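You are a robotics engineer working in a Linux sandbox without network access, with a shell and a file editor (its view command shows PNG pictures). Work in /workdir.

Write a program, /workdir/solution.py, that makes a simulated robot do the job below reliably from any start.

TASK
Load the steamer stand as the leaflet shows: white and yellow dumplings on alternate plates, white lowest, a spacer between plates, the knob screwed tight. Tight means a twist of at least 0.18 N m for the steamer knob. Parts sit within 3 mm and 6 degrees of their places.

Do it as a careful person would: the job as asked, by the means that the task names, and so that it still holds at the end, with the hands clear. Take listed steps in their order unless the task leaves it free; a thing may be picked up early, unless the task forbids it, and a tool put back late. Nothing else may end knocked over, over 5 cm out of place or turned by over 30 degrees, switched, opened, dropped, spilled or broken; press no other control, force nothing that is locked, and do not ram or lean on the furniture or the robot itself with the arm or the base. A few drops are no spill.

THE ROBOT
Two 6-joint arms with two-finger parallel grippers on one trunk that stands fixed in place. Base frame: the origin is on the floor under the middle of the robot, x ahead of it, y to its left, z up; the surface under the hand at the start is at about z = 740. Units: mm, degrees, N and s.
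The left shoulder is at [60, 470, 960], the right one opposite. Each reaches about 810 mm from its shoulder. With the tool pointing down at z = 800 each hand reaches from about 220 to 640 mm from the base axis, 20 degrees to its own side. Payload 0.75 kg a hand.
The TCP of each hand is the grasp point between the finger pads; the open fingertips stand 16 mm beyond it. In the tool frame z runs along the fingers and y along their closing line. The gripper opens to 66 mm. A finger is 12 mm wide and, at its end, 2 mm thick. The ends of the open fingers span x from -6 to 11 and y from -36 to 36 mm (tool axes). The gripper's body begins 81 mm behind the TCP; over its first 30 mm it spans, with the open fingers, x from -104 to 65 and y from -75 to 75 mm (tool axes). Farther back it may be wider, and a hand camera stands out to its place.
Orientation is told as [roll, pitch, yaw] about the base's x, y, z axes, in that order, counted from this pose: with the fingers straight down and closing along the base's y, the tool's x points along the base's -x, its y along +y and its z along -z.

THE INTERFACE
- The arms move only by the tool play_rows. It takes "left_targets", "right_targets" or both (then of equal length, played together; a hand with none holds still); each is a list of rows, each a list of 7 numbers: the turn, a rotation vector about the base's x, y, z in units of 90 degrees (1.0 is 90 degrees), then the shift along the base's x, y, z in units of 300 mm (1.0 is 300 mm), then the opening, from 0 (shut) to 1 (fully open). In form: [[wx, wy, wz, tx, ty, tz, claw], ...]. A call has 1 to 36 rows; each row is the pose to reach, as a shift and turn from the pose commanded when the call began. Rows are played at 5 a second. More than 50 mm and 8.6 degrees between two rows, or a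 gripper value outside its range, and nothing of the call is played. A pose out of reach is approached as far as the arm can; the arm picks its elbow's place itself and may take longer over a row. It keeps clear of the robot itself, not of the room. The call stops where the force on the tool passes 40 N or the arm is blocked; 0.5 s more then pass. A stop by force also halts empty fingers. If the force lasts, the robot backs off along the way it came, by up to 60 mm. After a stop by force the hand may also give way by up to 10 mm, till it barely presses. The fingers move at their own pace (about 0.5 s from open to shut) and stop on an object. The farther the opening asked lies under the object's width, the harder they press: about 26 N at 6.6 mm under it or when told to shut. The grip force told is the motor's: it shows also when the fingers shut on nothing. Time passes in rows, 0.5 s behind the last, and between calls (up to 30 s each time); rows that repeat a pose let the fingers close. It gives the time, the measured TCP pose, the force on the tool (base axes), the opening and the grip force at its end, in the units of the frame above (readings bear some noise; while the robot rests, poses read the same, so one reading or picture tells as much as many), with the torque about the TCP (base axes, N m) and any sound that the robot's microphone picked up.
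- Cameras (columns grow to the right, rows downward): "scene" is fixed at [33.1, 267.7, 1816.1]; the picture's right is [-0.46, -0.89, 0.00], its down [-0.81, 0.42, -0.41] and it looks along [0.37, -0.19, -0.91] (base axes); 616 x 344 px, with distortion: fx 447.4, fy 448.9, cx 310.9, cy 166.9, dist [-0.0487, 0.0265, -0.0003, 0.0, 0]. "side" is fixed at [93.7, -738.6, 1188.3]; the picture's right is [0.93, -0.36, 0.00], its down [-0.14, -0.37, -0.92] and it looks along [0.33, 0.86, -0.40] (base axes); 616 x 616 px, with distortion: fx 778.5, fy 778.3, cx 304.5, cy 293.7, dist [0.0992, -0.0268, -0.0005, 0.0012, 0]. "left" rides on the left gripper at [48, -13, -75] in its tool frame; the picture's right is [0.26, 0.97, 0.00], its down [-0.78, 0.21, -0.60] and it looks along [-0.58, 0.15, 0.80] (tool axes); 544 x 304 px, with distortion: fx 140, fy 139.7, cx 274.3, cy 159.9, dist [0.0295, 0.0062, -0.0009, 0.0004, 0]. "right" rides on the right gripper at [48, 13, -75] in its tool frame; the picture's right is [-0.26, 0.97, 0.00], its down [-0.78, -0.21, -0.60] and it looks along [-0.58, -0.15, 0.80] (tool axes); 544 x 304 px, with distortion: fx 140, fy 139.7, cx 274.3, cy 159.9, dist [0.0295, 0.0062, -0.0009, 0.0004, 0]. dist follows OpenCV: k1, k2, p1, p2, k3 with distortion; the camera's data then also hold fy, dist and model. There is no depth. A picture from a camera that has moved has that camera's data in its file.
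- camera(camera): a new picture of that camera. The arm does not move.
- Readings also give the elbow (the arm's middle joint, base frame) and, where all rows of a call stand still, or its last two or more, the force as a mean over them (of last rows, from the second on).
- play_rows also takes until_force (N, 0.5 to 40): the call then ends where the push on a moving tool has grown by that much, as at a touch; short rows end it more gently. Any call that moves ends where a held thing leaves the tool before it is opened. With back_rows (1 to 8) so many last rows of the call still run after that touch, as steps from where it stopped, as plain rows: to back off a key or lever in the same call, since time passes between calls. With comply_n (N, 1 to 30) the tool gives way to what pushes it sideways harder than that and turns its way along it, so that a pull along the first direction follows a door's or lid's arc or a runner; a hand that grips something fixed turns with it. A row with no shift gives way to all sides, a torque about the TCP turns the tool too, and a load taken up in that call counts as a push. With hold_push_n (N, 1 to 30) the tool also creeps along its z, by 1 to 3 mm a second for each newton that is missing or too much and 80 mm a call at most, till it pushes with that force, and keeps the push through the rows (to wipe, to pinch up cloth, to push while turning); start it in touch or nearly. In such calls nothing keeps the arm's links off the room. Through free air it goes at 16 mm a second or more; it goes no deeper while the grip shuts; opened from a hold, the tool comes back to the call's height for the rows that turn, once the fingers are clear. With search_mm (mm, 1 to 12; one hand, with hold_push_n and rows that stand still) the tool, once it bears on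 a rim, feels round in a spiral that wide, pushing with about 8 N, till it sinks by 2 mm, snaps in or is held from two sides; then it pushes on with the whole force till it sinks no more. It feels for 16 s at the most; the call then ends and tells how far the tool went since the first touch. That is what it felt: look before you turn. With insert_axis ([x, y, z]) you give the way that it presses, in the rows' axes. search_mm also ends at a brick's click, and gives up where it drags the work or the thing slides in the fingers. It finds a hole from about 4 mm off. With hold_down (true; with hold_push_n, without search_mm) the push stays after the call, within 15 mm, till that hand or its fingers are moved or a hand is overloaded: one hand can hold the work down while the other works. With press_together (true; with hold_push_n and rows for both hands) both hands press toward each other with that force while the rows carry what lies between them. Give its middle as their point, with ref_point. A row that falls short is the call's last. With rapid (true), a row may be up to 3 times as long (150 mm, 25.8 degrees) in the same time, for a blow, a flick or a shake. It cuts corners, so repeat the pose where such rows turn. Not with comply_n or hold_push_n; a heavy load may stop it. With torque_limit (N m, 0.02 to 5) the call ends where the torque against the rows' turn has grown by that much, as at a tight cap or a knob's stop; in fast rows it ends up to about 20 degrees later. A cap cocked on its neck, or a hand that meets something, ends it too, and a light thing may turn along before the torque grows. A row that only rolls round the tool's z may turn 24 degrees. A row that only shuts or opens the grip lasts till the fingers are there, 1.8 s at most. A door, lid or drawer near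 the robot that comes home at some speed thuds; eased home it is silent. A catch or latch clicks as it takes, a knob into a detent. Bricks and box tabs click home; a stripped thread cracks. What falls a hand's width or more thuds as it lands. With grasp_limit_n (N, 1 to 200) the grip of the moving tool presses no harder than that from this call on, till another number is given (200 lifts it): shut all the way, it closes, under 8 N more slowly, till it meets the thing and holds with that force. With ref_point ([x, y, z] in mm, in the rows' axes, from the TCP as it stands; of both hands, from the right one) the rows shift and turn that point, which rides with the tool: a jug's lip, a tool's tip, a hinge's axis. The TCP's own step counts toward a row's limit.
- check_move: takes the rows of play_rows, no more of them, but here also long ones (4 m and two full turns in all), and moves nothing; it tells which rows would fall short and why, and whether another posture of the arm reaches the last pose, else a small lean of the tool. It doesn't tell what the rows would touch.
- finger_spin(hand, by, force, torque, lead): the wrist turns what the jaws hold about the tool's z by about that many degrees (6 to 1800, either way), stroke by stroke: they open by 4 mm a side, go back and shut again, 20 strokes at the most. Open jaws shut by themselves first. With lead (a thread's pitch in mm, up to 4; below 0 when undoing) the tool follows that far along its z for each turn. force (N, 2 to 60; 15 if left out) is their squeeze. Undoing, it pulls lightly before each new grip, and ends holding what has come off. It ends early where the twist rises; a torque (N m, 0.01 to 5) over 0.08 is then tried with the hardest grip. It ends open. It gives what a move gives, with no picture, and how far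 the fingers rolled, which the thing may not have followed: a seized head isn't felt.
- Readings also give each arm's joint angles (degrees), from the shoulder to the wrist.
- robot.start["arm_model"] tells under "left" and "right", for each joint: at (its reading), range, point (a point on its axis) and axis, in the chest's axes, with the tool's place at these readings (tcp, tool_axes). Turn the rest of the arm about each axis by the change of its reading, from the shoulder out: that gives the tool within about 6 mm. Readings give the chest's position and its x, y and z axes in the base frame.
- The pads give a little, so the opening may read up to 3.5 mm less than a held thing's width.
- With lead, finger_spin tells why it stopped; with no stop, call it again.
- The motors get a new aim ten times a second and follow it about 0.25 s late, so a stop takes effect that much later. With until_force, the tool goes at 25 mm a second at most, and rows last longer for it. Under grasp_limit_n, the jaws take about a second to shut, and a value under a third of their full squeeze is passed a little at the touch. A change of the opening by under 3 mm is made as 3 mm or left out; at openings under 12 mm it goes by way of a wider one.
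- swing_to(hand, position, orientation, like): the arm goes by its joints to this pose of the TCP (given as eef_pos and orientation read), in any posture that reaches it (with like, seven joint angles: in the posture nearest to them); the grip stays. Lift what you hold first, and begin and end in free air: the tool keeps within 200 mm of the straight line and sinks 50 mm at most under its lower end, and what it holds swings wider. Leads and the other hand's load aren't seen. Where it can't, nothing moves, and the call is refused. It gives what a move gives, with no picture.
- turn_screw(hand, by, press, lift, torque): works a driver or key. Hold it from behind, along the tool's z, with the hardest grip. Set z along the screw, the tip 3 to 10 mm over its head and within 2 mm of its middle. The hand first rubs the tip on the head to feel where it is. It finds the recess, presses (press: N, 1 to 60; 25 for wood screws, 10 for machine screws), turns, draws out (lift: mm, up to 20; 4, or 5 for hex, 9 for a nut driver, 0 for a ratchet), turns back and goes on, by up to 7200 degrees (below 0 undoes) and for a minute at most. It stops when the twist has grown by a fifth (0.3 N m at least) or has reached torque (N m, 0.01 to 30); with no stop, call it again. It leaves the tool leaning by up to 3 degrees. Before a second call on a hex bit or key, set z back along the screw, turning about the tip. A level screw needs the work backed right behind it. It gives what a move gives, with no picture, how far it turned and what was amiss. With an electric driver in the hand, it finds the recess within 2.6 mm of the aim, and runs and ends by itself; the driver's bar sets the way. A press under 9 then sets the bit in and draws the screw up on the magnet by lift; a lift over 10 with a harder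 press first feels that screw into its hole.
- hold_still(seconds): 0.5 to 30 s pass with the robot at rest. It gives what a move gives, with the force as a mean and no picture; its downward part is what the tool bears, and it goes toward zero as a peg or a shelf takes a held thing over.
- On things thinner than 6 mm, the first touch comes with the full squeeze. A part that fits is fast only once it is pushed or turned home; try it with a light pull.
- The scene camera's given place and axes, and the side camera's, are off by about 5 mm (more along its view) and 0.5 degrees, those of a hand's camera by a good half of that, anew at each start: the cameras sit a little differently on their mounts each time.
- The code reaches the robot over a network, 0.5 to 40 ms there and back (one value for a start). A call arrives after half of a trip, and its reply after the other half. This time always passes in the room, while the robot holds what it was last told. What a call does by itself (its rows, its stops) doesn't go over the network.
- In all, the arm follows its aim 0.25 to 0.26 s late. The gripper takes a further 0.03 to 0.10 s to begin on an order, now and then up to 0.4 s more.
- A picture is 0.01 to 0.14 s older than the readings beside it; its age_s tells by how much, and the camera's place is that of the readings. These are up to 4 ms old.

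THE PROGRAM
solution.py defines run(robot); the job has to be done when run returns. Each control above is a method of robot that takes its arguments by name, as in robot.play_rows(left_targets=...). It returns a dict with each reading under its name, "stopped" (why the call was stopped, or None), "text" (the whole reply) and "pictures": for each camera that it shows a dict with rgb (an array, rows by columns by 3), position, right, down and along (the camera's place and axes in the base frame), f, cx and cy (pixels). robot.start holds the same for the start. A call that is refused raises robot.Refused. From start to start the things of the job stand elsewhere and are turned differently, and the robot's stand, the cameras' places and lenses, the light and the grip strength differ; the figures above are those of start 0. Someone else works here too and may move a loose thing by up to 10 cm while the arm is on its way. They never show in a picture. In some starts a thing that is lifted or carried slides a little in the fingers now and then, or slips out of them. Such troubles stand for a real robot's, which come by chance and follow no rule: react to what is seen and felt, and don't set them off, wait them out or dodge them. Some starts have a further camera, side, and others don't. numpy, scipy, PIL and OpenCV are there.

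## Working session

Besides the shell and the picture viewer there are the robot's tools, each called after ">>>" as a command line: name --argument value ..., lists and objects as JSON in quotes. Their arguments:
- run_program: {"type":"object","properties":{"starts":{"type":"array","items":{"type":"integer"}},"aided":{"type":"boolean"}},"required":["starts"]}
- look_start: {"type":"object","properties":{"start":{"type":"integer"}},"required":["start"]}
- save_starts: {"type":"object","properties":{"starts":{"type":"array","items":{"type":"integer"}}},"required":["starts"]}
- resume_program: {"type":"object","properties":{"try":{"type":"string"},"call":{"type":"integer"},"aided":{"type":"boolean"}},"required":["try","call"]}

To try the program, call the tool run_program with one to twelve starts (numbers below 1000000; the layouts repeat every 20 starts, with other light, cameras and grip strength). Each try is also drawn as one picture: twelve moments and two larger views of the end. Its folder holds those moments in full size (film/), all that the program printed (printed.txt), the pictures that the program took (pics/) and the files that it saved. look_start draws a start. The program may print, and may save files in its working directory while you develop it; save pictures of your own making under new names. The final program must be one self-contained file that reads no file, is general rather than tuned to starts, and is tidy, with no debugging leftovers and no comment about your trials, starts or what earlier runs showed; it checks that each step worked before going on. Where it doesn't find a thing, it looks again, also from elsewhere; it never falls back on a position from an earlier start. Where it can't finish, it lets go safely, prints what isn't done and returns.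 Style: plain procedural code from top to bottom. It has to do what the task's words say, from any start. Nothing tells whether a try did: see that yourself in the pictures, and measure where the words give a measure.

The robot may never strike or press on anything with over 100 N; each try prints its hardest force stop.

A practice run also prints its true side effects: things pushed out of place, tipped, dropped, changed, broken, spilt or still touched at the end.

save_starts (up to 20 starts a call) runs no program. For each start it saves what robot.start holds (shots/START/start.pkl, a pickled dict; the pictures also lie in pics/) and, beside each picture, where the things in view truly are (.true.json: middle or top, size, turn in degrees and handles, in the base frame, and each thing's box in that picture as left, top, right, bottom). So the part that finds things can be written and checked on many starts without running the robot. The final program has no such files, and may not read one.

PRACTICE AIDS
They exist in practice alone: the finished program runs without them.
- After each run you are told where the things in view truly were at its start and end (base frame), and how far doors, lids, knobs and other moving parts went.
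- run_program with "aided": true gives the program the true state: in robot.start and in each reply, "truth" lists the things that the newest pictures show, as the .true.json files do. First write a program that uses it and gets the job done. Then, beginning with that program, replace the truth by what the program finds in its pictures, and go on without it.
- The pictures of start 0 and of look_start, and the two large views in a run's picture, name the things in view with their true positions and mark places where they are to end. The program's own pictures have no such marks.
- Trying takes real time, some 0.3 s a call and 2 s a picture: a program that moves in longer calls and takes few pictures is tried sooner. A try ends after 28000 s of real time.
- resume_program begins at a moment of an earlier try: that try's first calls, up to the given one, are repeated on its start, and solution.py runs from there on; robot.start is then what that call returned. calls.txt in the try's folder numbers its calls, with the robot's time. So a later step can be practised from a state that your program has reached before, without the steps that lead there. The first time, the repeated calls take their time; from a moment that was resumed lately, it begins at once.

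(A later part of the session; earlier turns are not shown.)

```bash
cd /workdir && ls -la . src dev runs && cat mk.sh && cat src/p0_head.py src/p1_geom.py
```

```text
.:
total 84
drwxr-xr-x  9 agent agent  4096 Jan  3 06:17 .
drwxr-xr-x 22 root  root   4096 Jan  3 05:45 ..
drwxr-xr-x  2 agent agent  4096 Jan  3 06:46 dev
-rw-r--r--  1 agent agent   359 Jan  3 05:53 lib0.py
-rwxr-xr-x  1 agent agent   183 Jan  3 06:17 mk.sh
drwxr-xr-x  2 agent agent  4096 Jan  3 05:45 pics
drwxr-xr-x 13 agent agent  4096 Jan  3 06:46 runs
drwxr-xr-x 22 agent agent  4096 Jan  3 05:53 shots
-rw-r--r--  1 agent agent 40095 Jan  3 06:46 solution.py
drwxr-xr-x  2 agent agent  4096 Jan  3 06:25 src
drwxr-xr-x  3 agent agent  4096 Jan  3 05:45 start0
drwxr-xr-x  2 agent agent  4096 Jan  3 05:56 v

dev:
total 46536
drwxr-xr-x 2 agent agent     4096 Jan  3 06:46 .
drwxr-xr-x 9 agent agent     4096 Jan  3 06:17 ..
-rw-r--r-- 1 agent agent 24898116 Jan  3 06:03 a1.pkl
-rw-r--r-- 1 agent agent      704 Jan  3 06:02 a1.py
-rw-r--r-- 1 agent agent 21269501 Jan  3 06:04 a2.pkl
-rw-r--r-- 1 agent agent     1824 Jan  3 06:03 a2.py
-rw-r--r-- 1 agent agent     1601 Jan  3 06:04 a3.py
-rw-r--r-- 1 agent agent     1655 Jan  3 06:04 a4.py
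-rw-r--r-- 1 agent agent     1830 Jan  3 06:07 a5.py
-rw-r--r-- 1 agent agent     1462 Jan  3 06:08 a6.py
-rw-r--r-- 1 agent agent      567 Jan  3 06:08 a7.py
-rw-r--r-- 1 agent agent     1923 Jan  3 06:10 b1.py
-rw-r--r-- 1 agent agent     3941 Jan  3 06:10 b2.py
-rw-r--r-- 1 agent agent      706 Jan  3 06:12 b3.py
-rw-r--r-- 1 agent agent     4671 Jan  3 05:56 base.py
-rw-r--r-- 1 agent agent      565 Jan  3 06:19 c1.py
-rw-r--r-- 1 agent agent      480 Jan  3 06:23 c2.py
-rw-r--r-- 1 agent agent     2850 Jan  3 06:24 c3.py
-rw-r--r-- 1 agent agent     1059 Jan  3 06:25 c4.py
-rw-r--r-- 1 agent agent      631 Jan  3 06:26 c5.py
-rw-r--r-- 1 agent agent      202 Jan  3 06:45 c6.py
-rw-r--r-- 1 agent agent      278 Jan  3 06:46 c7.py
-rw-r--r-- 1 agent agent      864 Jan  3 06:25 cal0.py
-rw-r--r-- 1 agent agent      806 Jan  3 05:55 e1.py
-rw-r--r-- 1 agent agent     1275 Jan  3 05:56 e2.py
-rw-r--r-- 1 agent agent     1122 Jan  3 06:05 e3.py
-rw-r--r-- 1 agent agent     1722 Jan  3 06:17 e4.py
-rw-r--r-- 1 agent agent      796 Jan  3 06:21 e5.py
-rw-r--r-- 1 agent agent     5402 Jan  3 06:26 e6.py
-rw-r--r-- 1 agent agent     4971 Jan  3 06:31 e6lib.py
-rw-r--r-- 1 agent agent     1215 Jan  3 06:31 e7.py
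-rw-r--r-- 1 agent agent     1779 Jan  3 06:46 e8.py
-rw-r--r-- 1 agent agent      656 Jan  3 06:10 err0.pkl
-rw-r--r-- 1 agent agent      359 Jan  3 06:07 lib0.py
-rw-r--r-- 1 agent agent     2328 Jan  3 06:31 off.py
-rw-r--r-- 1 agent agent   661632 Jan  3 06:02 ok_left.npy
-rw-r--r-- 1 agent agent   661632 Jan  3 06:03 ok_right.npy
-rw-r--r-- 1 agent agent     3399 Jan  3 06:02 vis0.py
-rw-r--r-- 1 agent agent     1366 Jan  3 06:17 wrap.py

runs:
total 52
drwxr-xr-x 13 agent agent 4096 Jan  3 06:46 .
drwxr-xr-x  9 agent agent 4096 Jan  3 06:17 ..
drwxr-xr-x  3 agent agent 4096 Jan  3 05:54 002_start1
drwxr-xr-x  4 agent agent 4096 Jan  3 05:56 003_start0
drwxr-xr-x  4 agent agent 4096 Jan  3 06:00 004_start0
drwxr-xr-x  4 agent agent 4096 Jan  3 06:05 005_start0
drwxr-xr-x  4 agent agent 4096 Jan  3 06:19 006_start0
drwxr-xr-x  4 agent agent 4096 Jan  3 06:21 007_start0
drwxr-xr-x  4 agent agent 4096 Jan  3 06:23 008_start0
drwxr-xr-x  4 agent agent 4096 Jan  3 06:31 009_start0
drwxr-xr-x  4 agent agent 4096 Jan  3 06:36 010_start0
drwxr-xr-x  4 agent agent 4096 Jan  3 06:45 011_start0
drwxr-xr-x  4 agent agent 4096 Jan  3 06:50 012_start0

src:
total 56
drwxr-xr-x 2 agent agent  4096 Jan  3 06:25 .
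drwxr-xr-x 9 agent agent  4096 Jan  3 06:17 ..
-rw-r--r-- 1 agent agent  3069 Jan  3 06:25 p0_head.py
-rw-r--r-- 1 agent agent  5212 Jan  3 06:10 p1_geom.py
-rw-r--r-- 1 agent agent 11378 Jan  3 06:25 p2_vision.py
-rw-r--r-- 1 agent agent  4828 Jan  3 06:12 p3_find.py
-rw-r--r-- 1 agent agent  5061 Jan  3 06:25 p4_motion.py
-rw-r--r-- 1 agent agent  6538 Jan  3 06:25 p5_plan.py
#!/bin/bash
cd /workdir; cat src/p*.py "$@" dev/wrap.py > solution.py; python -m pyflakes solution.py 2>/dev/null | head; python -c "import ast;ast.parse(open('solution.py').read())"
"""Load the dumpling steamer as its leaflet shows.

The arms first calibrate themselves on the plates. Every part is then found in
a hand camera, taken, measured in the fingers, put in its place and looked at
again. Lengths are in mm, angles in degrees, poses are 4 x 4 matrices in the
base frame, and the pose of a part is that of the middle of its foot.
"""
import cv2
import numpy as np
from scipy.ndimage import map_coordinates, maximum_filter
from scipy.spatial.transform import Rotation

# The robot.
HANDS = ("left", "right")
SIDE = {"left": 1, "right": -1}
OTHER = {"left": "right", "right": "left"}
UPPER_ARM, FOREARM, WRIST_TO_TCP = 305.9, 300.0, 199.7
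FULL_OPENING = 66.0
JOINT_LOW = np.array([-120, -70, 26, -165, 14, -170])
JOINT_HIGH = np.array([120, 64, 166, 165, 120, 170])
SAG = np.array([0, 0.184, 0.077, 0.19, 0.3, 0])  # degrees for each N m
DEAD_BAND = np.array([0.1, 0.5, 0.37, 0.12, 0.18, 0.09])
BAND_GROWTH = np.array([0, 0.081, 0, 0, 0, 0])
PLATFORM_EDGE, PLATFORM_TOP = 177.0, 835.0
CAMERA_SIGHT = np.array([-0.5, 0.0, 0.866])
# The left gripper's rail, its carriages, the hand camera, a second camera's housing and the motor.
GRIPPER_BOXES = [((-20, -75, -103), (20, 75, -77)), ((20, -30, -103), (30, 30, -77)),
                 ((42, -25, -93), (65, -3, -71)), ((-106, -21, -150), (-30, 21, -104)),
                 ((-37, -32, -220), (30, 32, -103))]
# Sections of a finger: z, its span in x, its span in y beyond the half opening.
FINGER = [(16, (-4, 8.5), (0.5, 3)), (-12, (-14, 15), (1, 12)), (-38, (-23, 22), (2, 22)),
          (-47, (-27, 28), (2, 25)), (-58, (-27, 27), (3, 26)), (-76, (-17, 16), (3, 26))]

# The parts. A profile lists (radius, height) from the foot to the top.
TABLE = 740.0
TRAY_FLOOR = 3.6
PLATE_FLAT, PLATE_TOP, PLATE_RADIUS = 14.0, 29.0, 75.5
WELL_OFFSET, WELL_RADIUS, WELL_FLOOR = 43.0, 26.6, 6.7
ROD_TOP = 173.0
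DUMPLING = [(10, 0), (14.5, 4), (16.6, 10), (16.4, 16), (12.5, 22), (5, 27), (2.5, 29), (1, 31)]
PROFILE = {
    "stand": [(66, 0), (66, 7.3), (10, 7.3), (10, 15), (4, 15), (4, 165), (3.2, 165), (3.2, ROD_TOP)],
    "spacer": [(9, 0), (9, 20)],
    "knob": [(9, 0), (9, 11), (13.5, 21), (13.5, 32.5), (12.5, 34)],
    "white": DUMPLING,
    "yellow": DUMPLING,
}
BORES = {"spacer": [(4.8, 20, 1), (4.8, 0, -1)]}
COUNT = {"plate": 4, "stand": 1, "yellow": 6, "white": 6, "spacer": 3, "knob": 1}
MIDDLE = {"plate": PLATE_FLAT, "stand": 6, "yellow": 13, "white": 13, "spacer": 10, "knob": 26}
RADIUS = {"plate": PLATE_RADIUS, "stand": 66, "yellow": 17, "white": 17, "spacer": 9, "knob": 13.5}
GOLDEN = ("spacer", "yellow")
WEIGHT = {"stand": 6.4, "plate": 1.5}
GRIP_WIDTH = {"plate": 18, "stand": 8, "yellow": 33, "white": 33, "spacer": 18, "knob": 27}
TIP_HEIGHT = {"plate": 16.5, "stand": 140, "yellow": 7, "white": 7, "spacer": 4, "knob": 14}
SQUEEZE = {"yellow": 3.5, "white": 3.5}
TILTS = np.array([-50, -40, -30, -20, -10, 0, 10, 20, 30, 37, 42, 47, 55])
HOVER = 45.0
UP = np.array([0.0, 0.0, 1.0])

# What is known at the moment: the robot, its arms, the calibration, the parts.
STATE = {}


# ---------------------------------------------------------------- geometry

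def turn(vector):
    return Rotation.from_rotvec(np.array(vector, float), degrees=True).as_matrix()


def turn_vector(matrix):
    return Rotation.from_matrix(matrix).as_rotvec(degrees=True)


def about(axis, angle):
    """Rotation matrices about the x (0), y (1) or z (2) axis."""
    angle = np.radians(angle)
    i, j = (axis + 1) % 3, (axis + 2) % 3
    matrix = np.zeros(np.shape(angle) + (3, 3))
    matrix[..., axis, axis] = 1
    matrix[..., i, i] = matrix[..., j, j] = np.cos(angle)
    matrix[..., j, i] = np.sin(angle)
    matrix[..., i, j] = -np.sin(angle)
    return matrix


def frame(position, rotation=np.eye(3)):
    position = np.asarray(position, float)
    pose = np.zeros(np.broadcast_shapes(position.shape[:-1], rotation.shape[:-2]) + (4, 4))
    pose[..., :3, :3] = rotation
    pose[..., :3, 3] = position
    pose[..., 3, 3] = 1
    return pose


def apply(pose, points):
    return np.asarray(points, float) @ pose[:3, :3].T + pose[:3, 3]


def shifted(pose, shift):
    return frame(pose[..., :3, 3] + shift, pose[..., :3, :3])


def nudged(pose, change):
    """The pose shifted by change[:3] and turned about its origin by change[3:6]."""
    return frame(pose[:3, 3] + change[:3], turn(change[3:6]) @ pose[:3, :3])


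def length(vectors):
    return np.linalg.norm(vectors, axis=-1)


def unit(vectors):
    return vectors / (length(vectors)[..., None] + 1e-12)


def bearing(vector):
    return np.degrees(np.arctan2(vector[..., 1], vector[..., 0]))


def toward(angle):
    return about(2, angle)[..., 0]


def wrapped(angle, period=360):
    return (angle + period / 2) % period - period / 2


def lean(pose):
    return np.degrees(np.arccos(np.clip(pose[2, 2], -1, 1)))


def apart(pose, other):
    """Level distance between two poses."""
    return length(pose[..., :2, 3] - other[..., :2, 3])


def grid(reach, step):
    """A square of level shifts, as rows by columns by 3."""
    ticks = np.arange(-(reach // step), reach // step + 1) * step
    return np.stack(np.meshgrid(ticks, ticks, [0.0], indexing="ij"), -1)[:, :, 0]


# -------------------------------------------------------------- kinematics

def shoulder(hand):
    return np.array([60.0, 470.0 * SIDE[hand], 960.0])


def elbow(hand, joints):
    upper_arm = about(2, -SIDE[hand] * joints[..., 0]) @ about(1, joints[..., 1] - 78.75)
    return shoulder(hand) + UPPER_ARM * upper_arm[..., 0]


def forward(hand, joints):
    """The tool pose that the robot reads at these joint angles."""
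    side = SIDE[hand]
    forearm = about(2, -side * joints[..., 0]) @ about(1, joints[..., 1] + joints[..., 2] - 90)
    tool = (forearm @ about(0, -side * joints[..., 3]) @ about(1, joints[..., 4])
            @ about(0, -side * joints[..., 5]) @ about(1, 90))
    wrist = elbow(hand, joints) + FOREARM * forearm[..., 0]
    return frame(wrist + WRIST_TO_TCP * tool[..., 2], tool)


def inverse(hand, pose):
    """Joint angles for a read tool pose; out of reach, the elbow comes out straight."""
    wrist = pose[..., :3, 3] - WRIST_TO_TCP * pose[..., :3, 2] - shoulder(hand)
    span = length(wrist)
    rise = np.degrees(np.arcsin(wrist[..., 2] / span))
    excess = UPPER_ARM ** 2 - FOREARM ** 2
    upper = rise + np.degrees(np.arccos(np.clip((span + excess / span) / 2 / UPPER_ARM, -1, 1)))
    lower = rise - np.degrees(np.arccos(np.clip((span - excess / span) / 2 / FOREARM, -1, 1)))
    rest = about(1, lower) @ about(2, -bearing(wrist)) @ pose[..., :3, :3] @ about(1, -90)
    twist = np.degrees(np.arctan2(rest[..., 1, 0], -rest[..., 2, 0]))
    bend = np.degrees(np.arccos(np.clip(rest[..., 0, 0], -1, 1)))
    roll = np.degrees(np.arctan2(rest[..., 0, 1], rest[..., 0, 2]))
    side = SIDE[hand]
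    return np.stack([-side * bearing(wrist), 78.75 - upper, 11.25 + upper - lower,
                     -side * twist, bend, -side * roll], -1)


def base_error(hand, errors):
    return nudged(frame(shoulder(hand)), errors[12:18]) @ frame(-shoulder(hand))


def tool_pose(hand, joints=None):
    """Where the tool truly is, at these joint readings or at the present ones."""
    errors = STATE["errors"][hand]
    joints = STATE[hand]["joints"] if joints is None else joints
    return base_error(hand, errors) @ forward(hand, joints + errors[:6])


def joints_for(hand, pose):
    """The joint readings at which the tool truly has this pose."""
    errors = STATE["errors"][hand]
    return inverse(hand, np.linalg.inv(base_error(hand, errors)) @ pose) - errors[:6]


def joint_margin(joints):
    return np.minimum(joints - JOINT_LOW, JOINT_HIGH - joints).min(-1)


def attitude(heading, tilt):
    """Tool axes with the camera's side facing heading and the fingers leaning that way."""
    return about(2, heading) @ about(1, -np.asarray(tilt)) @ about(0, 180)


def camera_pose(view, errors):
    """Where a camera truly was. The errors are those of joints, mount and arm base."""
    name = view["camera"]
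    if name not in HANDS:
        return nudged(view["read"], errors)
    mount = view["mount"] @ nudged(np.eye(4), errors[6:12])
    return base_error(name, errors) @ forward(name, view["joints"] + errors[:6]) @ mount
```

```bash
cd /workdir && cat src/p2_vision.py src/p3_find.py
```

```text
# ---------------------------------------------------------------- pictures

def look(camera):
    """A new picture, with its camera's data and the channels that parts are found in."""
    picture = STATE["robot"].camera(camera=camera)["pictures"][camera]
    axes = np.array([picture["right"], picture["down"], picture["along"]], float).T
    rgb = np.asarray(picture["rgb"], np.float32)
    view = {"camera": camera,
            "read": frame(picture["position"], turn(turn_vector(axes))),
            "focal": np.array([picture["f"], picture.get("fy", picture["f"])], float),
            "centre": np.array([picture["cx"], picture["cy"]], float) - 0.5,
            "distortion": np.array(picture.get("dist", np.zeros(5)), float),
            "free": np.pad(np.ones(np.subtract(rgb.shape[:2], 4), np.float32), 2)}
    if camera in HANDS:
        arm = STATE[camera]
        arm["mounts"].append(np.linalg.inv(forward(camera, arm["joints"])) @ view["read"])
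        mount = np.median(arm["mounts"][:9], axis=0)
        view["mount"] = frame(mount[:3, 3], turn(turn_vector(mount[:3, :3])))
        view["joints"] = inverse(camera, view["read"] @ np.linalg.inv(view["mount"]))
    view["pose"] = camera_pose(view, STATE["errors"][camera])
    if camera in HANDS:
        hide_fingers(view)
    brightness = rgb.mean(2)
    plain = rgb[(brightness > 50) & (rgb.max(2) < 240) & (np.ptp(rgb, axis=2) < 0.35 * brightness)]
    if len(plain) > 100:
        rgb = rgb / np.median(plain / plain.mean(1, keepdims=True), axis=0)
    view["grey"] = cv2.GaussianBlur(brightness, (0, 0), 0.6)
    gold = np.minimum(rgb[..., 0], 2.5 * rgb[..., 1] - rgb[..., 0]) - rgb[..., 2]
    view["gold"] = cv2.GaussianBlur(gold, (0, 0), 0.6)
    view["gain"] = 8 / np.sqrt(cv2.GaussianBlur(brightness, (0, 0), 2.0) + 5)
    return view


def project(view, points):
    local = (np.asarray(points, float) - view["pose"][:3, 3]) @ view["pose"][:3, :3]
    x, y = np.moveaxis(local[..., :2] / np.maximum(local[..., 2:], 1.0), -1, 0)
    k1, k2, p1, p2, k3 = view["distortion"]
    r2 = np.minimum(x * x + y * y, 6.0)
    gain = 1 + r2 * (k1 + r2 * (k2 + r2 * k3)) + np.clip(2 * (p1 * y + p2 * x), -0.1, 0.1)
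    return np.stack([x * gain + p2 * r2, y * gain + p1 * r2], -1) * view["focal"] + view["centre"]


def sample(image, pixels):
    return map_coordinates(image, [pixels[..., 1], pixels[..., 0]], order=1)


def hide(view, points):
    """Leave the outline of these points out of all searches in this view."""
    pixels = np.clip(project(view, points), -3000, 3000).round().astype(np.int32)
    hull = cv2.convexHull(pixels)
    cv2.fillConvexPoly(view["free"], hull, 0)
    cv2.polylines(view["free"], [hull], True, 0, 2)


def finger_corners(opening):
    """The corners of the fingers in the tool frame: finger by section by corner."""
    return np.array([[[(x, side * (opening / 2 + y), z) for x in xs for y in ys] for z, xs, ys in FINGER]
                     for side in (-1, 1)])


def hide_fingers(view):
    hand = view["camera"]
    for finger in apply(tool_pose(hand, view["joints"]), finger_corners(STATE[hand]["width"])):
        for lower, upper in zip(finger, finger[1:]):
            hide(view, np.vstack([lower, upper]))


# ------------------------------------------------------ outlines of the parts

def ring(centre, radius, count):
    """Points of a level circle: rows of place, tangent and outward direction."""
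    out = toward(np.arange(count) * 360 / count)
    return np.stack([np.add(centre, radius * out), np.cross(UP, out), out], 1)


def well_centres():
    return WELL_OFFSET * toward(np.array([0, 120, 240]))


def steam_holes():
    return np.array([radius * toward(middle + aside) + PLATE_FLAT * UP for middle in (60, 180, 300)
                     for radius, aside in ((48, 0), (61, -8), (61, 8))])


def silhouette(profile, eye):
    """The visible outline of a turned solid, seen from eye in the solid's own frame."""
    corners = np.array([(0, profile[0][1]), *profile, (0, profile[-1][1])], float)
    normals = unit(np.diff(corners, axis=0)[:, ::-1] * [1, -1])
    pieces = []
    for i in range(1, len(corners) - 1):
        radius, height = corners[i]
        points = ring(height * UP, radius, int(np.clip(4 * radius, 20, 72)))
        sight = eye - points[:, 0]
        sight = np.stack([(sight * points[:, 2]).sum(1), sight[:, 2]], 1)
        pieces.append(points[(sight @ normals[i - 1] > 0) != (sight @ normals[i] > 0)])
        if normals[i, 0] < 0.05:
            continue
        cosine = (radius + (height - eye[2]) * normals[i, 1] / normals[i, 0]) / (length(eye[:2]) + 1e-6)
        if abs(cosine) < 1:
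            for sign in (-1, 1):
                out = toward(bearing(eye) + sign * np.degrees(np.arccos(cosine)))
                start, end = [r * out + h * UP for r, h in corners[i:i + 2]]
                count = int(round(length(np.cross(end - start, unit(eye - start))) / 1.5))
                line = [[start + (end - start) * (k + 0.5) / count, unit(end - start), out]
                        for k in range(count)]
                pieces.append(np.reshape(line, (-1, 3, 3)))
    points = np.concatenate(pieces)
    steps = np.arange(1.5, 30, 1.5)[:, None, None]
    ray = points[:, 0] + steps * unit(eye - points[:, 0])
    inside = np.interp(ray[..., 2], corners[1:-1, 1], corners[1:-1, 0], 0, 0) - length(ray[..., :2])
    return points[inside.max(0) < 0.15]


def outline(kind, pose, view):
    """Points on the edges that a part shows: places, pixels and outward normals in the picture."""
    if kind == "plate":
        points = np.concatenate([ring((PLATE_FLAT - 0.8) * UP, PLATE_RADIUS, 36)]
                                + [ring(c + PLATE_FLAT * UP, WELL_RADIUS, 30) for c in well_centres()])
    else:
        eye = apply(np.linalg.inv(pose), view["pose"][:3, 3])
        bores = [ring(height * UP, -radius, 36) for radius, height, facing in BORES.get(kind, [])
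                 if facing * unit(eye - height * UP)[2] > 0.4]
        points = np.concatenate([silhouette(PROFILE[kind], eye)] + bores)
    places = apply(pose, points[:, 0])
    pixels = project(view, places)
    along = project(view, places + 0.1 * points[:, 1] @ pose[:3, :3].T) - pixels
    out = project(view, places + 0.1 * points[:, 2] @ pose[:3, :3].T) - pixels
    normals = unit(along[:, ::-1] * [1, -1])
    return places, pixels, normals * np.where((normals * out).sum(1) < 0, -1, 1)[:, None]


def edge_strength(view, kind, pixels, normals):
    """How sharply the picture changes across these points, in the way that this kind would."""
    image = view["gold" if kind in GOLDEN else "grey"]
    step = sample(image, pixels - 0.7 * normals) - sample(image, pixels + 0.7 * normals)
    return step if kind in GOLDEN else -step if kind == "knob" else abs(step)


def match(view, kind, pose, shifts, most=70):
    """From 0 to 1, how well the picture shows the part's outline at each of these shifts."""
    places, _, normals = outline(kind, pose, view)
    keep = np.unique(np.linspace(0, len(places) - 1, most).astype(int))
    pixels = project(view, places[keep] + shifts[..., None, :])
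    across = np.maximum(edge_strength(view, kind, pixels, normals[keep]), 0)
    along = edge_strength(view, kind, pixels, normals[keep, ::-1] * [1, -1])
    free = sample(view["free"], pixels)
    noise = (5.0 if kind in (*GOLDEN, "knob") else 2.5) / (sample(view["gain"], pixels) + 0.01)
    votes = free * (across ** 2 - along ** 2) / (across ** 2 + along ** 2 + noise ** 2)
    return votes.sum(-1) / np.maximum(free.sum(-1), 0.55 * len(keep))


def pixel_slopes(view, places, origin):
    """How the pixels of these points move as their part shifts and turns: n by 2 by 6."""
    moves = np.concatenate([np.broadcast_to(np.eye(3)[:, None], (3,) + places.shape),
                            np.radians(np.cross(np.eye(3)[:, None], places - origin))])
    return np.moveaxis(project(view, places + 0.01 * moves) - project(view, places), 0, -1) / 0.01


def edge_offsets(view, kind, pose, reach):
    """Equations from the edges found within reach of the outline, and how many were sought."""
    places, pixels, normals = outline(kind, pose, view)
    steps = np.arange(-reach, reach + 0.01, 0.1)
    probes = pixels[:, None] + steps[:, None] * normals[:, None]
    strength = edge_strength(view, kind, probes, normals[:, None])
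    strength *= sample(view["gain"], pixels)[:, None]
    strength = cv2.GaussianBlur(strength, (13, 1), 3, borderType=cv2.BORDER_REPLICATE)
    peaks = np.zeros_like(strength)
    middle = strength[:, 1:-1]
    peaks[:, 1:-1] = middle * (middle >= strength[:, :-2]) * (middle >= strength[:, 2:])
    peaks *= (sample(view["free"], probes) > 0.99) * (1 - 0.6 * (steps / reach) ** 2)
    sought = sample(view["free"], pixels) > 0.99
    found = sought & (peaks.max(1) > 2.5)
    slopes = np.einsum("ni,nij->nj", normals, pixel_slopes(view, places, pose[:3, 3]))
    weights = np.minimum(peaks.max(1) / 10, 1)
    rows = np.c_[slopes, np.ones(len(places)), steps[peaks.argmax(1)], weights]
    return rows[found], sought.sum()


def hole_offsets(view, pose, reach):
    """Equations from a plate's steam holes."""
    if "spots" not in view:
        view["spots"] = (cv2.GaussianBlur(view["grey"], (0, 0), 2.0) - view["grey"]) * view["gain"]
    places = apply(pose, steam_holes())
    shifts = grid(reach + 0.5, 0.25)[..., :2].reshape(-1, 2)
    rows = []
    for pixel, slopes in zip(project(view, places), pixel_slopes(view, places, pose[:3, 3])):
        depth = sample(view["spots"], pixel + shifts)
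        if depth.max() < 3 or sample(view["free"], pixel + shifts).min() < 0.99:
            continue
        core = np.maximum(depth - 0.6 * depth.max(), 0)
        core *= length(shifts - shifts[depth.argmax()]) < 2
        rows.append(np.c_[slopes, np.zeros(2), core @ shifts / core.sum(), np.full(2, 6.0)])
    return np.reshape(rows, (-1, 9))


def fit(views, kind, guess, spread, reaches=(3, 2, 1.5, 1.5)):
    """Fit a part's outline to the views; spread tells how far the guess may be off (6 values).

    Gives the pose, the share of the outline that was met, the number of points
    sought and the information matrix of the pose.
    """
    prior = np.diag(1 / (np.append(spread, 0.3) + 1e-4) ** 2)
    change = np.zeros(7)
    for reach in reaches:
        pose = nudged(guess, change)
        found = [edge_offsets(view, kind, pose, reach) for view in views]
        edges = np.concatenate([rows for rows, _ in found])
        holes = [hole_offsets(view, pose, reach) for view in views if kind == "plate"]
        rows = np.concatenate([edges] + holes)
        slopes, offsets = rows[:, :7], rows[:, 7] + rows[:, :6] @ change[:6]
        for scale in (reach, reach / 2, reach / 3, reach / 4):
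            weights = 2 * rows[:, 8] / (1 + ((offsets - slopes @ change) / scale) ** 2)
            information = slopes.T @ (slopes * weights[:, None])
            change = np.linalg.solve(information + prior, slopes.T @ (weights * offsets))
    sought = sum(count for _, count in found)
    met = (abs(offsets - slopes @ change)[:len(edges)] < 0.7).sum()
    swell = np.outer(information[6, :6], information[6, :6]) / (information + prior)[6, 6]
    return {"kind": kind, "pose": nudged(guess, change), "share": met / max(sought, 12),
            "sought": sought, "information": information[:6, :6] - swell}


# ----------------------------------------------------------- finding parts

def middle(part):
    return apply(part["pose"], MIDDLE[part["kind"]] * UP)


def round_filter(image, step, inner, outer, turns=0):
    """The mean of a top view over a ring; with turns, weighted by the direction round it."""
    shifts = grid(outer + step, step)
    kernel = np.clip(np.minimum(length(shifts) - inner, outer - length(shifts)) / step + 0.5, 0, 1)
    kernel = kernel / kernel.sum() * np.exp(1j * turns * np.radians(bearing(shifts)))
    return sum(cv2.filter2D(half(image).astype(np.float32), -1, half(kernel).astype(np.float32))
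               for half in ((np.real, np.imag) if turns else (np.real,)))


def likely_spots(view, kind, centre, reach, count):
    """The places round centre, at its height, that look most like this kind from above."""
    step = 2.0
    places = centre + grid(reach + RADIUS[kind] + 20, step)
    pixels = project(view, places)
    free = sample(view["free"], pixels) * (unit(view["pose"][:3, 3] - places)[..., 2] > 0.5)
    top = sample(view["gold" if kind in GOLDEN else "grey"], pixels)
    yaws = np.zeros(top.shape)
    if kind in GOLDEN or kind == "knob":
        top = -np.log(top + 10) if kind == "knob" else top / (sample(view["grey"], pixels) + 40)
        inner, outer = [round_filter(top * free, step, *band) / (round_filter(free, step, *band) + 1e-3)
                        for band in ((-2, 0.85 * RADIUS[kind]), (RADIUS[kind] + 7, RADIUS[kind] + 15))]
        score = (inner - outer) * (round_filter(free, step, -2, RADIUS[kind] + 10) > 0.6)
    else:
        along_x, along_y = np.gradient(cv2.GaussianBlur(top, (0, 0), 0.6))
        slope = (along_x + 1j * along_y) * sample(view["gain"], pixels)
        edges = cv2.erode(free, np.ones((3, 3))) * slope ** 2 / (abs(slope) ** 2 + 2)
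        score = round_filter(edges, step, RADIUS[kind] - 2, RADIUS[kind] + 3, 2)
    if kind == "plate":
        wells = round_filter(edges, step, WELL_RADIUS - 2, WELL_RADIUS + 2, 2)
        turned = [sum(np.roll(wells, tuple(-np.round(c[:2] / step).astype(int)), (0, 1))
                      for c in well_centres() @ about(2, yaw).T) for yaw in range(0, 120, 4)]
        score, yaws = (score + np.max(turned, 0)) / 4, 4.0 * np.argmax(turned, 0)
    peaks = (score == maximum_filter(score, int(RADIUS[kind]) | 1)) & (score > 0.13)
    peaks &= abs(places - centre).max(-1) <= reach
    order = np.argsort(-score[peaks])[:count]
    return list(zip(places[peaks][order], yaws[peaks][order], score[peaks][order]))


def resting_poses(kind, place, yaw):
    """The ways in which a part whose middle would stand at this place may rest."""
    poses = [frame(place - MIDDLE[kind] * UP, about(2, yaw))]
    if kind in ("knob", "spacer"):
        place = place + (RADIUS[kind] - MIDDLE[kind]) * UP
        for heading in range(0, 360 if kind == "knob" else 180, 20):
            foot = place - 0.55 * PROFILE[kind][-1][1] * toward(heading)
            poses.append(frame(foot, about(2, heading) @ about(1, 90)))
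    return poses


def best_fit(views, kind, poses, reach, height_spread=0.3):
    """Search round each of these poses and fit the best ones; gives a fit with its score."""
    pixel = length(views[0]["pose"][:3, 3] - poses[0][:3, 3]) / views[0]["focal"][0]
    shifts = grid(reach, np.clip(pixel, 1.0, 1.5)).reshape(-1, 3)
    scores = np.array([sum(match(view, kind, pose, shifts) for view in views) for pose in poses])
    fits = []
    for k in {0, *np.argsort(-scores.max(1))[:3]}:
        yaw_spread = 8 if kind == "plate" or lean(poses[k]) > 45 else 0
        found = fit(views, kind, shifted(poses[k], shifts[scores[k].argmax()]),
                    [4, 4, height_spread, 0, 0, yaw_spread], (2, 1.5, 1.5))
        found["score"] = np.mean([match(view, kind, found["pose"], np.zeros(3), 200) for view in views])
        fits.append(found)
    return max(fits, key=lambda found: found["score"] + 0.3 * found["share"])


def detect(view, kind, centre, reach, count, floor=None):
    """Parts of one kind that rest within reach of centre, the most convincing first."""
    if floor is None:
        floor = TABLE + (TRAY_FLOOR if kind in ("white", "yellow") else 0)
    centre = np.array([centre[0], centre[1], floor + MIDDLE[kind]])
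    parts = []
    for place, yaw, likeness in likely_spots(view, kind, centre, reach, count):
        found = best_fit([view], kind, resting_poses(kind, place, yaw), 9 if kind == "knob" else 6)
        patch = project(view, middle(found) + grid(6, 3))
        gold = sample(view["gold"], patch).mean() / (sample(view["grey"], patch).mean() + 40)
        if found["score"] > 0.3 and (gold > 0.17) == (kind in GOLDEN):
            parts.append(dict(found, likeness=likeness))
    return sorted(parts, key=lambda part: -part["score"] - part["likeness"])
```

```bash
cd /workdir && cat src/p4_motion.py src/p5_plan.py
```

```text
# ------------------------------------------------------------------ motion

def note(reply):
    for hand in HANDS:
        axes = Rotation.from_euler("xyz", reply[hand + "_orientation"], degrees=True).as_matrix()
        STATE[hand]["joints"] = inverse(hand, frame(reply[hand + "_eef_pos"], axes @ about(1, 180)))
        STATE[hand]["width"] = reply[hand + "_grip_width"]
    return reply


def commanded(hand, joints, slack):
    """The pose to command for these joint angles: it leads them by the sag and the friction.

    Slack runs from -1 to 1 and tells for each joint which way it moved last.
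    """
    load = WEIGHT.get((STATE[hand]["holds"] or {}).get("kind"), 0)
    forearm = about(1, joints[..., 1] + joints[..., 2] - 90) @ about(0, joints[..., 3])
    lever = (0.79 + 0.28 * load) * (forearm @ about(1, joints[..., 4]))[..., 0]
    torques = np.zeros(joints.shape)
    torques[..., 3:5] = np.einsum("...i,...ij->...j", np.cross(UP, lever), forearm[..., :2])
    torques[..., 2] = lever[..., 0] + (3.87 + 0.42 * load) * forearm[..., 0, 0]
    torques[..., 1] = torques[..., 2] + (6.58 + 0.43 * load) * toward(joints[..., 1] - 78.75)[..., 0]
    return forward(hand, joints - SAG * torques + slack * (DEAD_BAND + BAND_GROWTH * abs(torques)))


def play(hand, path, **options):
    """Play a path of joint angles, one row each. Tells whether all of it was played."""
    arm = STATE[hand]
    for first in range(0, len(path), 36):
        piece = np.vstack([arm["expected"], path[first:first + 36]])
        poses, slack = commands_along(hand, piece)
        rows = np.c_[turn_vector(poses[1:, :3, :3] @ poses[0, :3, :3].T) / 90,
                     (poses[1:, :3, 3] - poses[0, :3, 3]) / 300,
                     np.full(len(piece) - 1, arm["opening"] / FULL_OPENING)]
        if note(STATE["robot"].play_rows(**{hand + "_targets": rows.tolist()}, **options))["stopped"]:
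            arm.update(expected=arm["joints"], slack=np.zeros(6))
            return False
        arm.update(expected=piece[-1], slack=slack)
    return True


def commands_along(hand, path):
    slack = [STATE[hand]["slack"]]
    for move in np.diff(path, axis=0):
        slack.append(np.clip(slack[-1] + move / 0.04, -1, 1))
    return commanded(hand, path, np.array(slack)), slack[-1]


def follow(hand, route, pace, free=True):
    """Ease along a route of joint angles; pace is the longest step of a row.

    In free air, what the arm falls short by is made good in its next move.
    """
    arm = STATE[hand]
    for count in range(2, 300):
        steps = np.minimum(np.arange(count) + 0.5, 1.5)
        shares = np.cumsum(np.r_[0, np.minimum(steps, steps[::-1])])
        path = np.stack([np.interp(shares / shares[-1], np.linspace(0, 1, len(route)), joint)
                         for joint in np.transpose(route)], 1)
        poses = commands_along(hand, path)[0]
        turns = length(turn_vector(poses[1:, :3, :3] @ poses[:-1, :3, :3].transpose(0, 2, 1)))
        shifts = length(np.diff(poses[:, :3, 3], axis=0))
        strides = length(np.diff(forward(hand, path)[:, :3, 3], axis=0))
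        if strides.max() < pace and shifts.max() < 49 and turns.max() < 8.4:
            break
    played = play(hand, np.vstack([path[1:], path[-1]]))
    if free:
        miss = length(tool_pose(hand)[:3, 3] - tool_pose(hand, arm["expected"])[:3, 3])
        arm["expected"] = arm["expected"] + np.clip(miss / 4, 0.4, 0.9) * (arm["joints"] - arm["expected"])
    return played


def swing(hand, joints, pace=42):
    return follow(hand, [STATE[hand]["expected"], joints], pace)


def glide(hand, pose, pace=18, free=True):
    """Move the tool straight to this pose. Gives by how much it stands off it."""
    start = tool_pose(hand, STATE[hand]["expected"])
    shares = np.linspace(0, 1, 25)[1:, None]
    axes = turn(shares * turn_vector(pose[:3, :3] @ start[:3, :3].T)) @ start[:3, :3]
    route = joints_for(hand, frame(start[:3, 3] + shares * (pose[:3, 3] - start[:3, 3]), axes))
    route = np.unwrap(np.vstack([STATE[hand]["expected"], route]), period=360, axis=0)
    follow(hand, route, pace, free)
    return tool_pose(hand)[:3, 3] - pose[:3, 3]


def descend(hand, pose, heights):
    """Come down on a pose in stages, each of which corrects the one before."""
    for height in heights:
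        for _ in range(3):
            miss = glide(hand, shifted(pose, height * UP))
            if length(miss) < 1.6 + 0.15 * (height - heights[-1]):
                break
    return miss


def set_opening(hand, opening, rows=2, **options):
    STATE[hand]["opening"] = float(np.clip(opening, 0, FULL_OPENING))
    play(hand, np.tile(STATE[hand]["expected"], (rows, 1)), **options)


def begin(robot):
    STATE.clear()
    STATE.update(robot=robot, parts=[], errors={"scene": np.zeros(6)})
    for hand in HANDS:
        STATE["errors"][hand] = np.zeros(18)
        STATE[hand] = {"mounts": [], "holds": None, "slack": np.zeros(6), "opening": FULL_OPENING}
    note(robot.start)
    for hand in HANDS:
        STATE[hand]["expected"] = STATE[hand]["joints"]


# ---------------------------------------------------------------- planning

def shell(low, high):
    """Points on the faces of a box."""
    ticks = [np.linspace(a, b, int((b - a) / 9) + 2) for a, b in zip(low, high)]
    points = np.stack(np.meshgrid(*ticks), -1).reshape(-1, 3)
    return points[((points == low) | (points == high)).any(1)]


def gripper_points(hand, opening):
    """Points on a gripper in its tool frame."""
    body = np.concatenate([shell(*box) for box in GRIPPER_BOXES]) * [1, SIDE[hand], 1]
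    fingers = [np.linspace(corners[:-1], corners[1:], 5).reshape(-1, 3) for corners in finger_corners(opening)]
    return np.concatenate([body] + fingers)


def part_points(part):
    """Points on a part, in its own frame."""
    profile = PROFILE.get(part["kind"], [(60, 5), (PLATE_RADIUS, PLATE_FLAT), (9, 0)])
    return np.concatenate([ring(height * UP, radius + 1, 8 + int(radius / 2))[:, 0] for radius, height in profile])


def obstacles(but=None):
    """What the hands keep clear of, as upright cylinders: x, y, radius and top."""
    wide = 1e5
    solids = [(0, 0, wide, TABLE), (-wide, 0, wide + PLATFORM_EDGE, PLATFORM_TOP), (0, 0, 130, 2000)]
    solids += [(*shoulder(hand)[:2], 110, 1010) for hand in HANDS]
    solids += [(wide, 0, wide - STATE["far"] - 0.3 * height, TABLE + height) for height in (40, 100, 200, 330)]
    for part in STATE["parts"]:
        if part is but:
            continue
        if lean(part["pose"]) > 20:
            solids.append((*middle(part)[:2], RADIUS[part["kind"]] + 9, middle(part)[2] + RADIUS[part["kind"]]))
        else:
            profile = PROFILE.get(part["kind"], [(PLATE_RADIUS, PLATE_FLAT - 2.5), (9, PLATE_TOP)])
            solids += [(*part["pose"][:2, 3], radius, part["pose"][2, 3] + top) for radius, top in profile]
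    return np.array(solids)


def crowding(poses, points, solids, extra=0.0):
    """From 0 (clear) to 1 (touching), how near these tool points come to the solids at each pose."""
    wanted = np.clip(3 - 0.07 * points[:, 2], 2, 9) + extra
    worst = []
    for pose in poses:
        places = apply(pose, points)
        near = solids[(length(solids[:, :2] - pose[:2, 3]) < solids[:, 2] + 230)
                      & (solids[:, 3] > places[:, 2].min() - wanted.max())]
        low = places[:, 2] < near[near[:, 3] < 1000, 3].max(initial=0) + wanted
        low[::7] = True
        beside = np.maximum(length(places[low, None, :2] - near[:, :2]) - near[:, 2], 0)
        above = np.maximum(places[low, None, 2] - near[:, 3], 0)
        worst.append(1 - (np.hypot(beside, above) / wanted[low, None]).min(initial=1))
    return np.array(worst)


def travel(hand, pose):
    """Go to a pose by the joints, no higher than it takes to keep clear of everything."""
    arm = STATE[hand]
    points = gripper_points(hand, max(arm["opening"], arm["width"]))
    if arm["holds"]:
        points = np.vstack([points, apply(arm["grip"], part_points(arm["holds"]))])
    ends = [tool_pose(hand), pose]
    solids = obstacles(arm["holds"])
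    routes = []
    for level in np.arange(min(end[2, 3] for end in ends), 1120, 25):
        raised = [shifted(end, (level - end[2, 3]) * UP) for end in ends if level > end[2, 3] + 1]
        stops = np.clip(joints_for(hand, np.array(raised + [pose])), JOINT_LOW, JOINT_HIGH)
        path = np.linspace(np.vstack([arm["joints"], stops[:-1]]), stops, 30).reshape(-1, 6)
        nearness = crowding(tool_pose(hand, path), points, solids, 12)
        routes.append((nearness.max() + 0.0003 * level, stops))
        if nearness.max() < 0.05:
            break
    for joints in min(routes, key=lambda route: route[0])[1]:
        swing(hand, joints, 32 if arm["holds"] else 44)


def park(hand):
    """Leave the middle of the table to the other hand and to the scene camera."""
    if SIDE[hand] * tool_pose(hand)[1, 3] < 520:
        joints = np.array([-20, -15, 115, 0, 60, STATE[hand]["joints"][5]])
        travel(hand, tool_pose(hand, joints))


def grasps(part, tilts):
    """Tool poses for taking a part. The jaws close level and across its axis."""
    pose = part["pose"]
    if lean(pose) < 20:
        headings, spot, tips = np.arange(0, 360, 10), pose[:3, 3], pose[2, 3] + TIP_HEIGHT[part["kind"]]
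    else:
        headings, spot = bearing(pose[:3, 2]) + np.array([0, 180]), middle(part)
        tips = spot[2] - 0.65 * RADIUS[part["kind"]]
    axes = attitude(headings[:, None], tilts).reshape(-1, 3, 3)
    places = spot - axes @ ([0, 0, 9] if part["kind"] == "knob" else [1.5, 0, 9])
    places[:, 2] = tips - (axes @ finger_corners(0)[0, 0].T)[:, 2].min(1)
    return frame(places, axes)


def strain(hand, poses, rise):
    """What it costs a hand to come down on these poses from this height; infinite out of reach."""
    margin = np.minimum(*[joint_margin(joints_for(hand, shifted(poses, height * UP))) for height in (0, rise)])
    rolls = [joints_for(hand, shifted(poses, height * UP))[..., 5] for height in (0, rise)]
    swerve = abs(rolls[0] - rolls[1])
    return np.where((margin > 0) & (swerve < 60), np.exp(-abs(margin) / 8) + swerve / 60, np.inf), rolls[0]


def plan(part, picks, goals, rise, hands=HANDS):
    """The best way to bring a part to one of its goals: cost, hand, tool pose at the pick, goal."""
    places = goals @ np.linalg.inv(part["pose"]) @ picks[:, None]
    solids = obstacles(part)
    best = (np.inf, None, None, None)
    for hand in hands:
        pick_cost, pick_roll = strain(hand, picks[:, None], HOVER)
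        place_cost, place_roll = strain(hand, places, rise)
        # The camera measures best what lies straight below it.
        slant = 1 + picks[:, None, 2, :3] @ CAMERA_SIGHT
        if STATE[hand]["holds"]:
            pick_cost = 0
        costs = pick_cost + place_cost + abs(pick_roll - place_roll) / 400 + 2 * slant
        costs = costs + abs(pick_roll - STATE[hand]["joints"][5]) / 2000
        points = gripper_points(hand, GRIP_WIDTH[part["kind"]] + 14)
        known = {}
        for i, j in zip(*np.unravel_index(np.argsort(costs, None), costs.shape)):
            cost = costs[i, j]
            if cost >= best[0]:
                break
            for pose in (places[i, j], picks[i]):
                key = (pose + 0.0012).round(2).tobytes()
                if key not in known:
                    known[key] = crowding([pose], points, solids)[0]
                cost += 4 * known[key] if known[key] < 0.7 else np.inf
            if cost < best[0]:
                best = (cost, hand, picks[i], goals[j])
    return best
```

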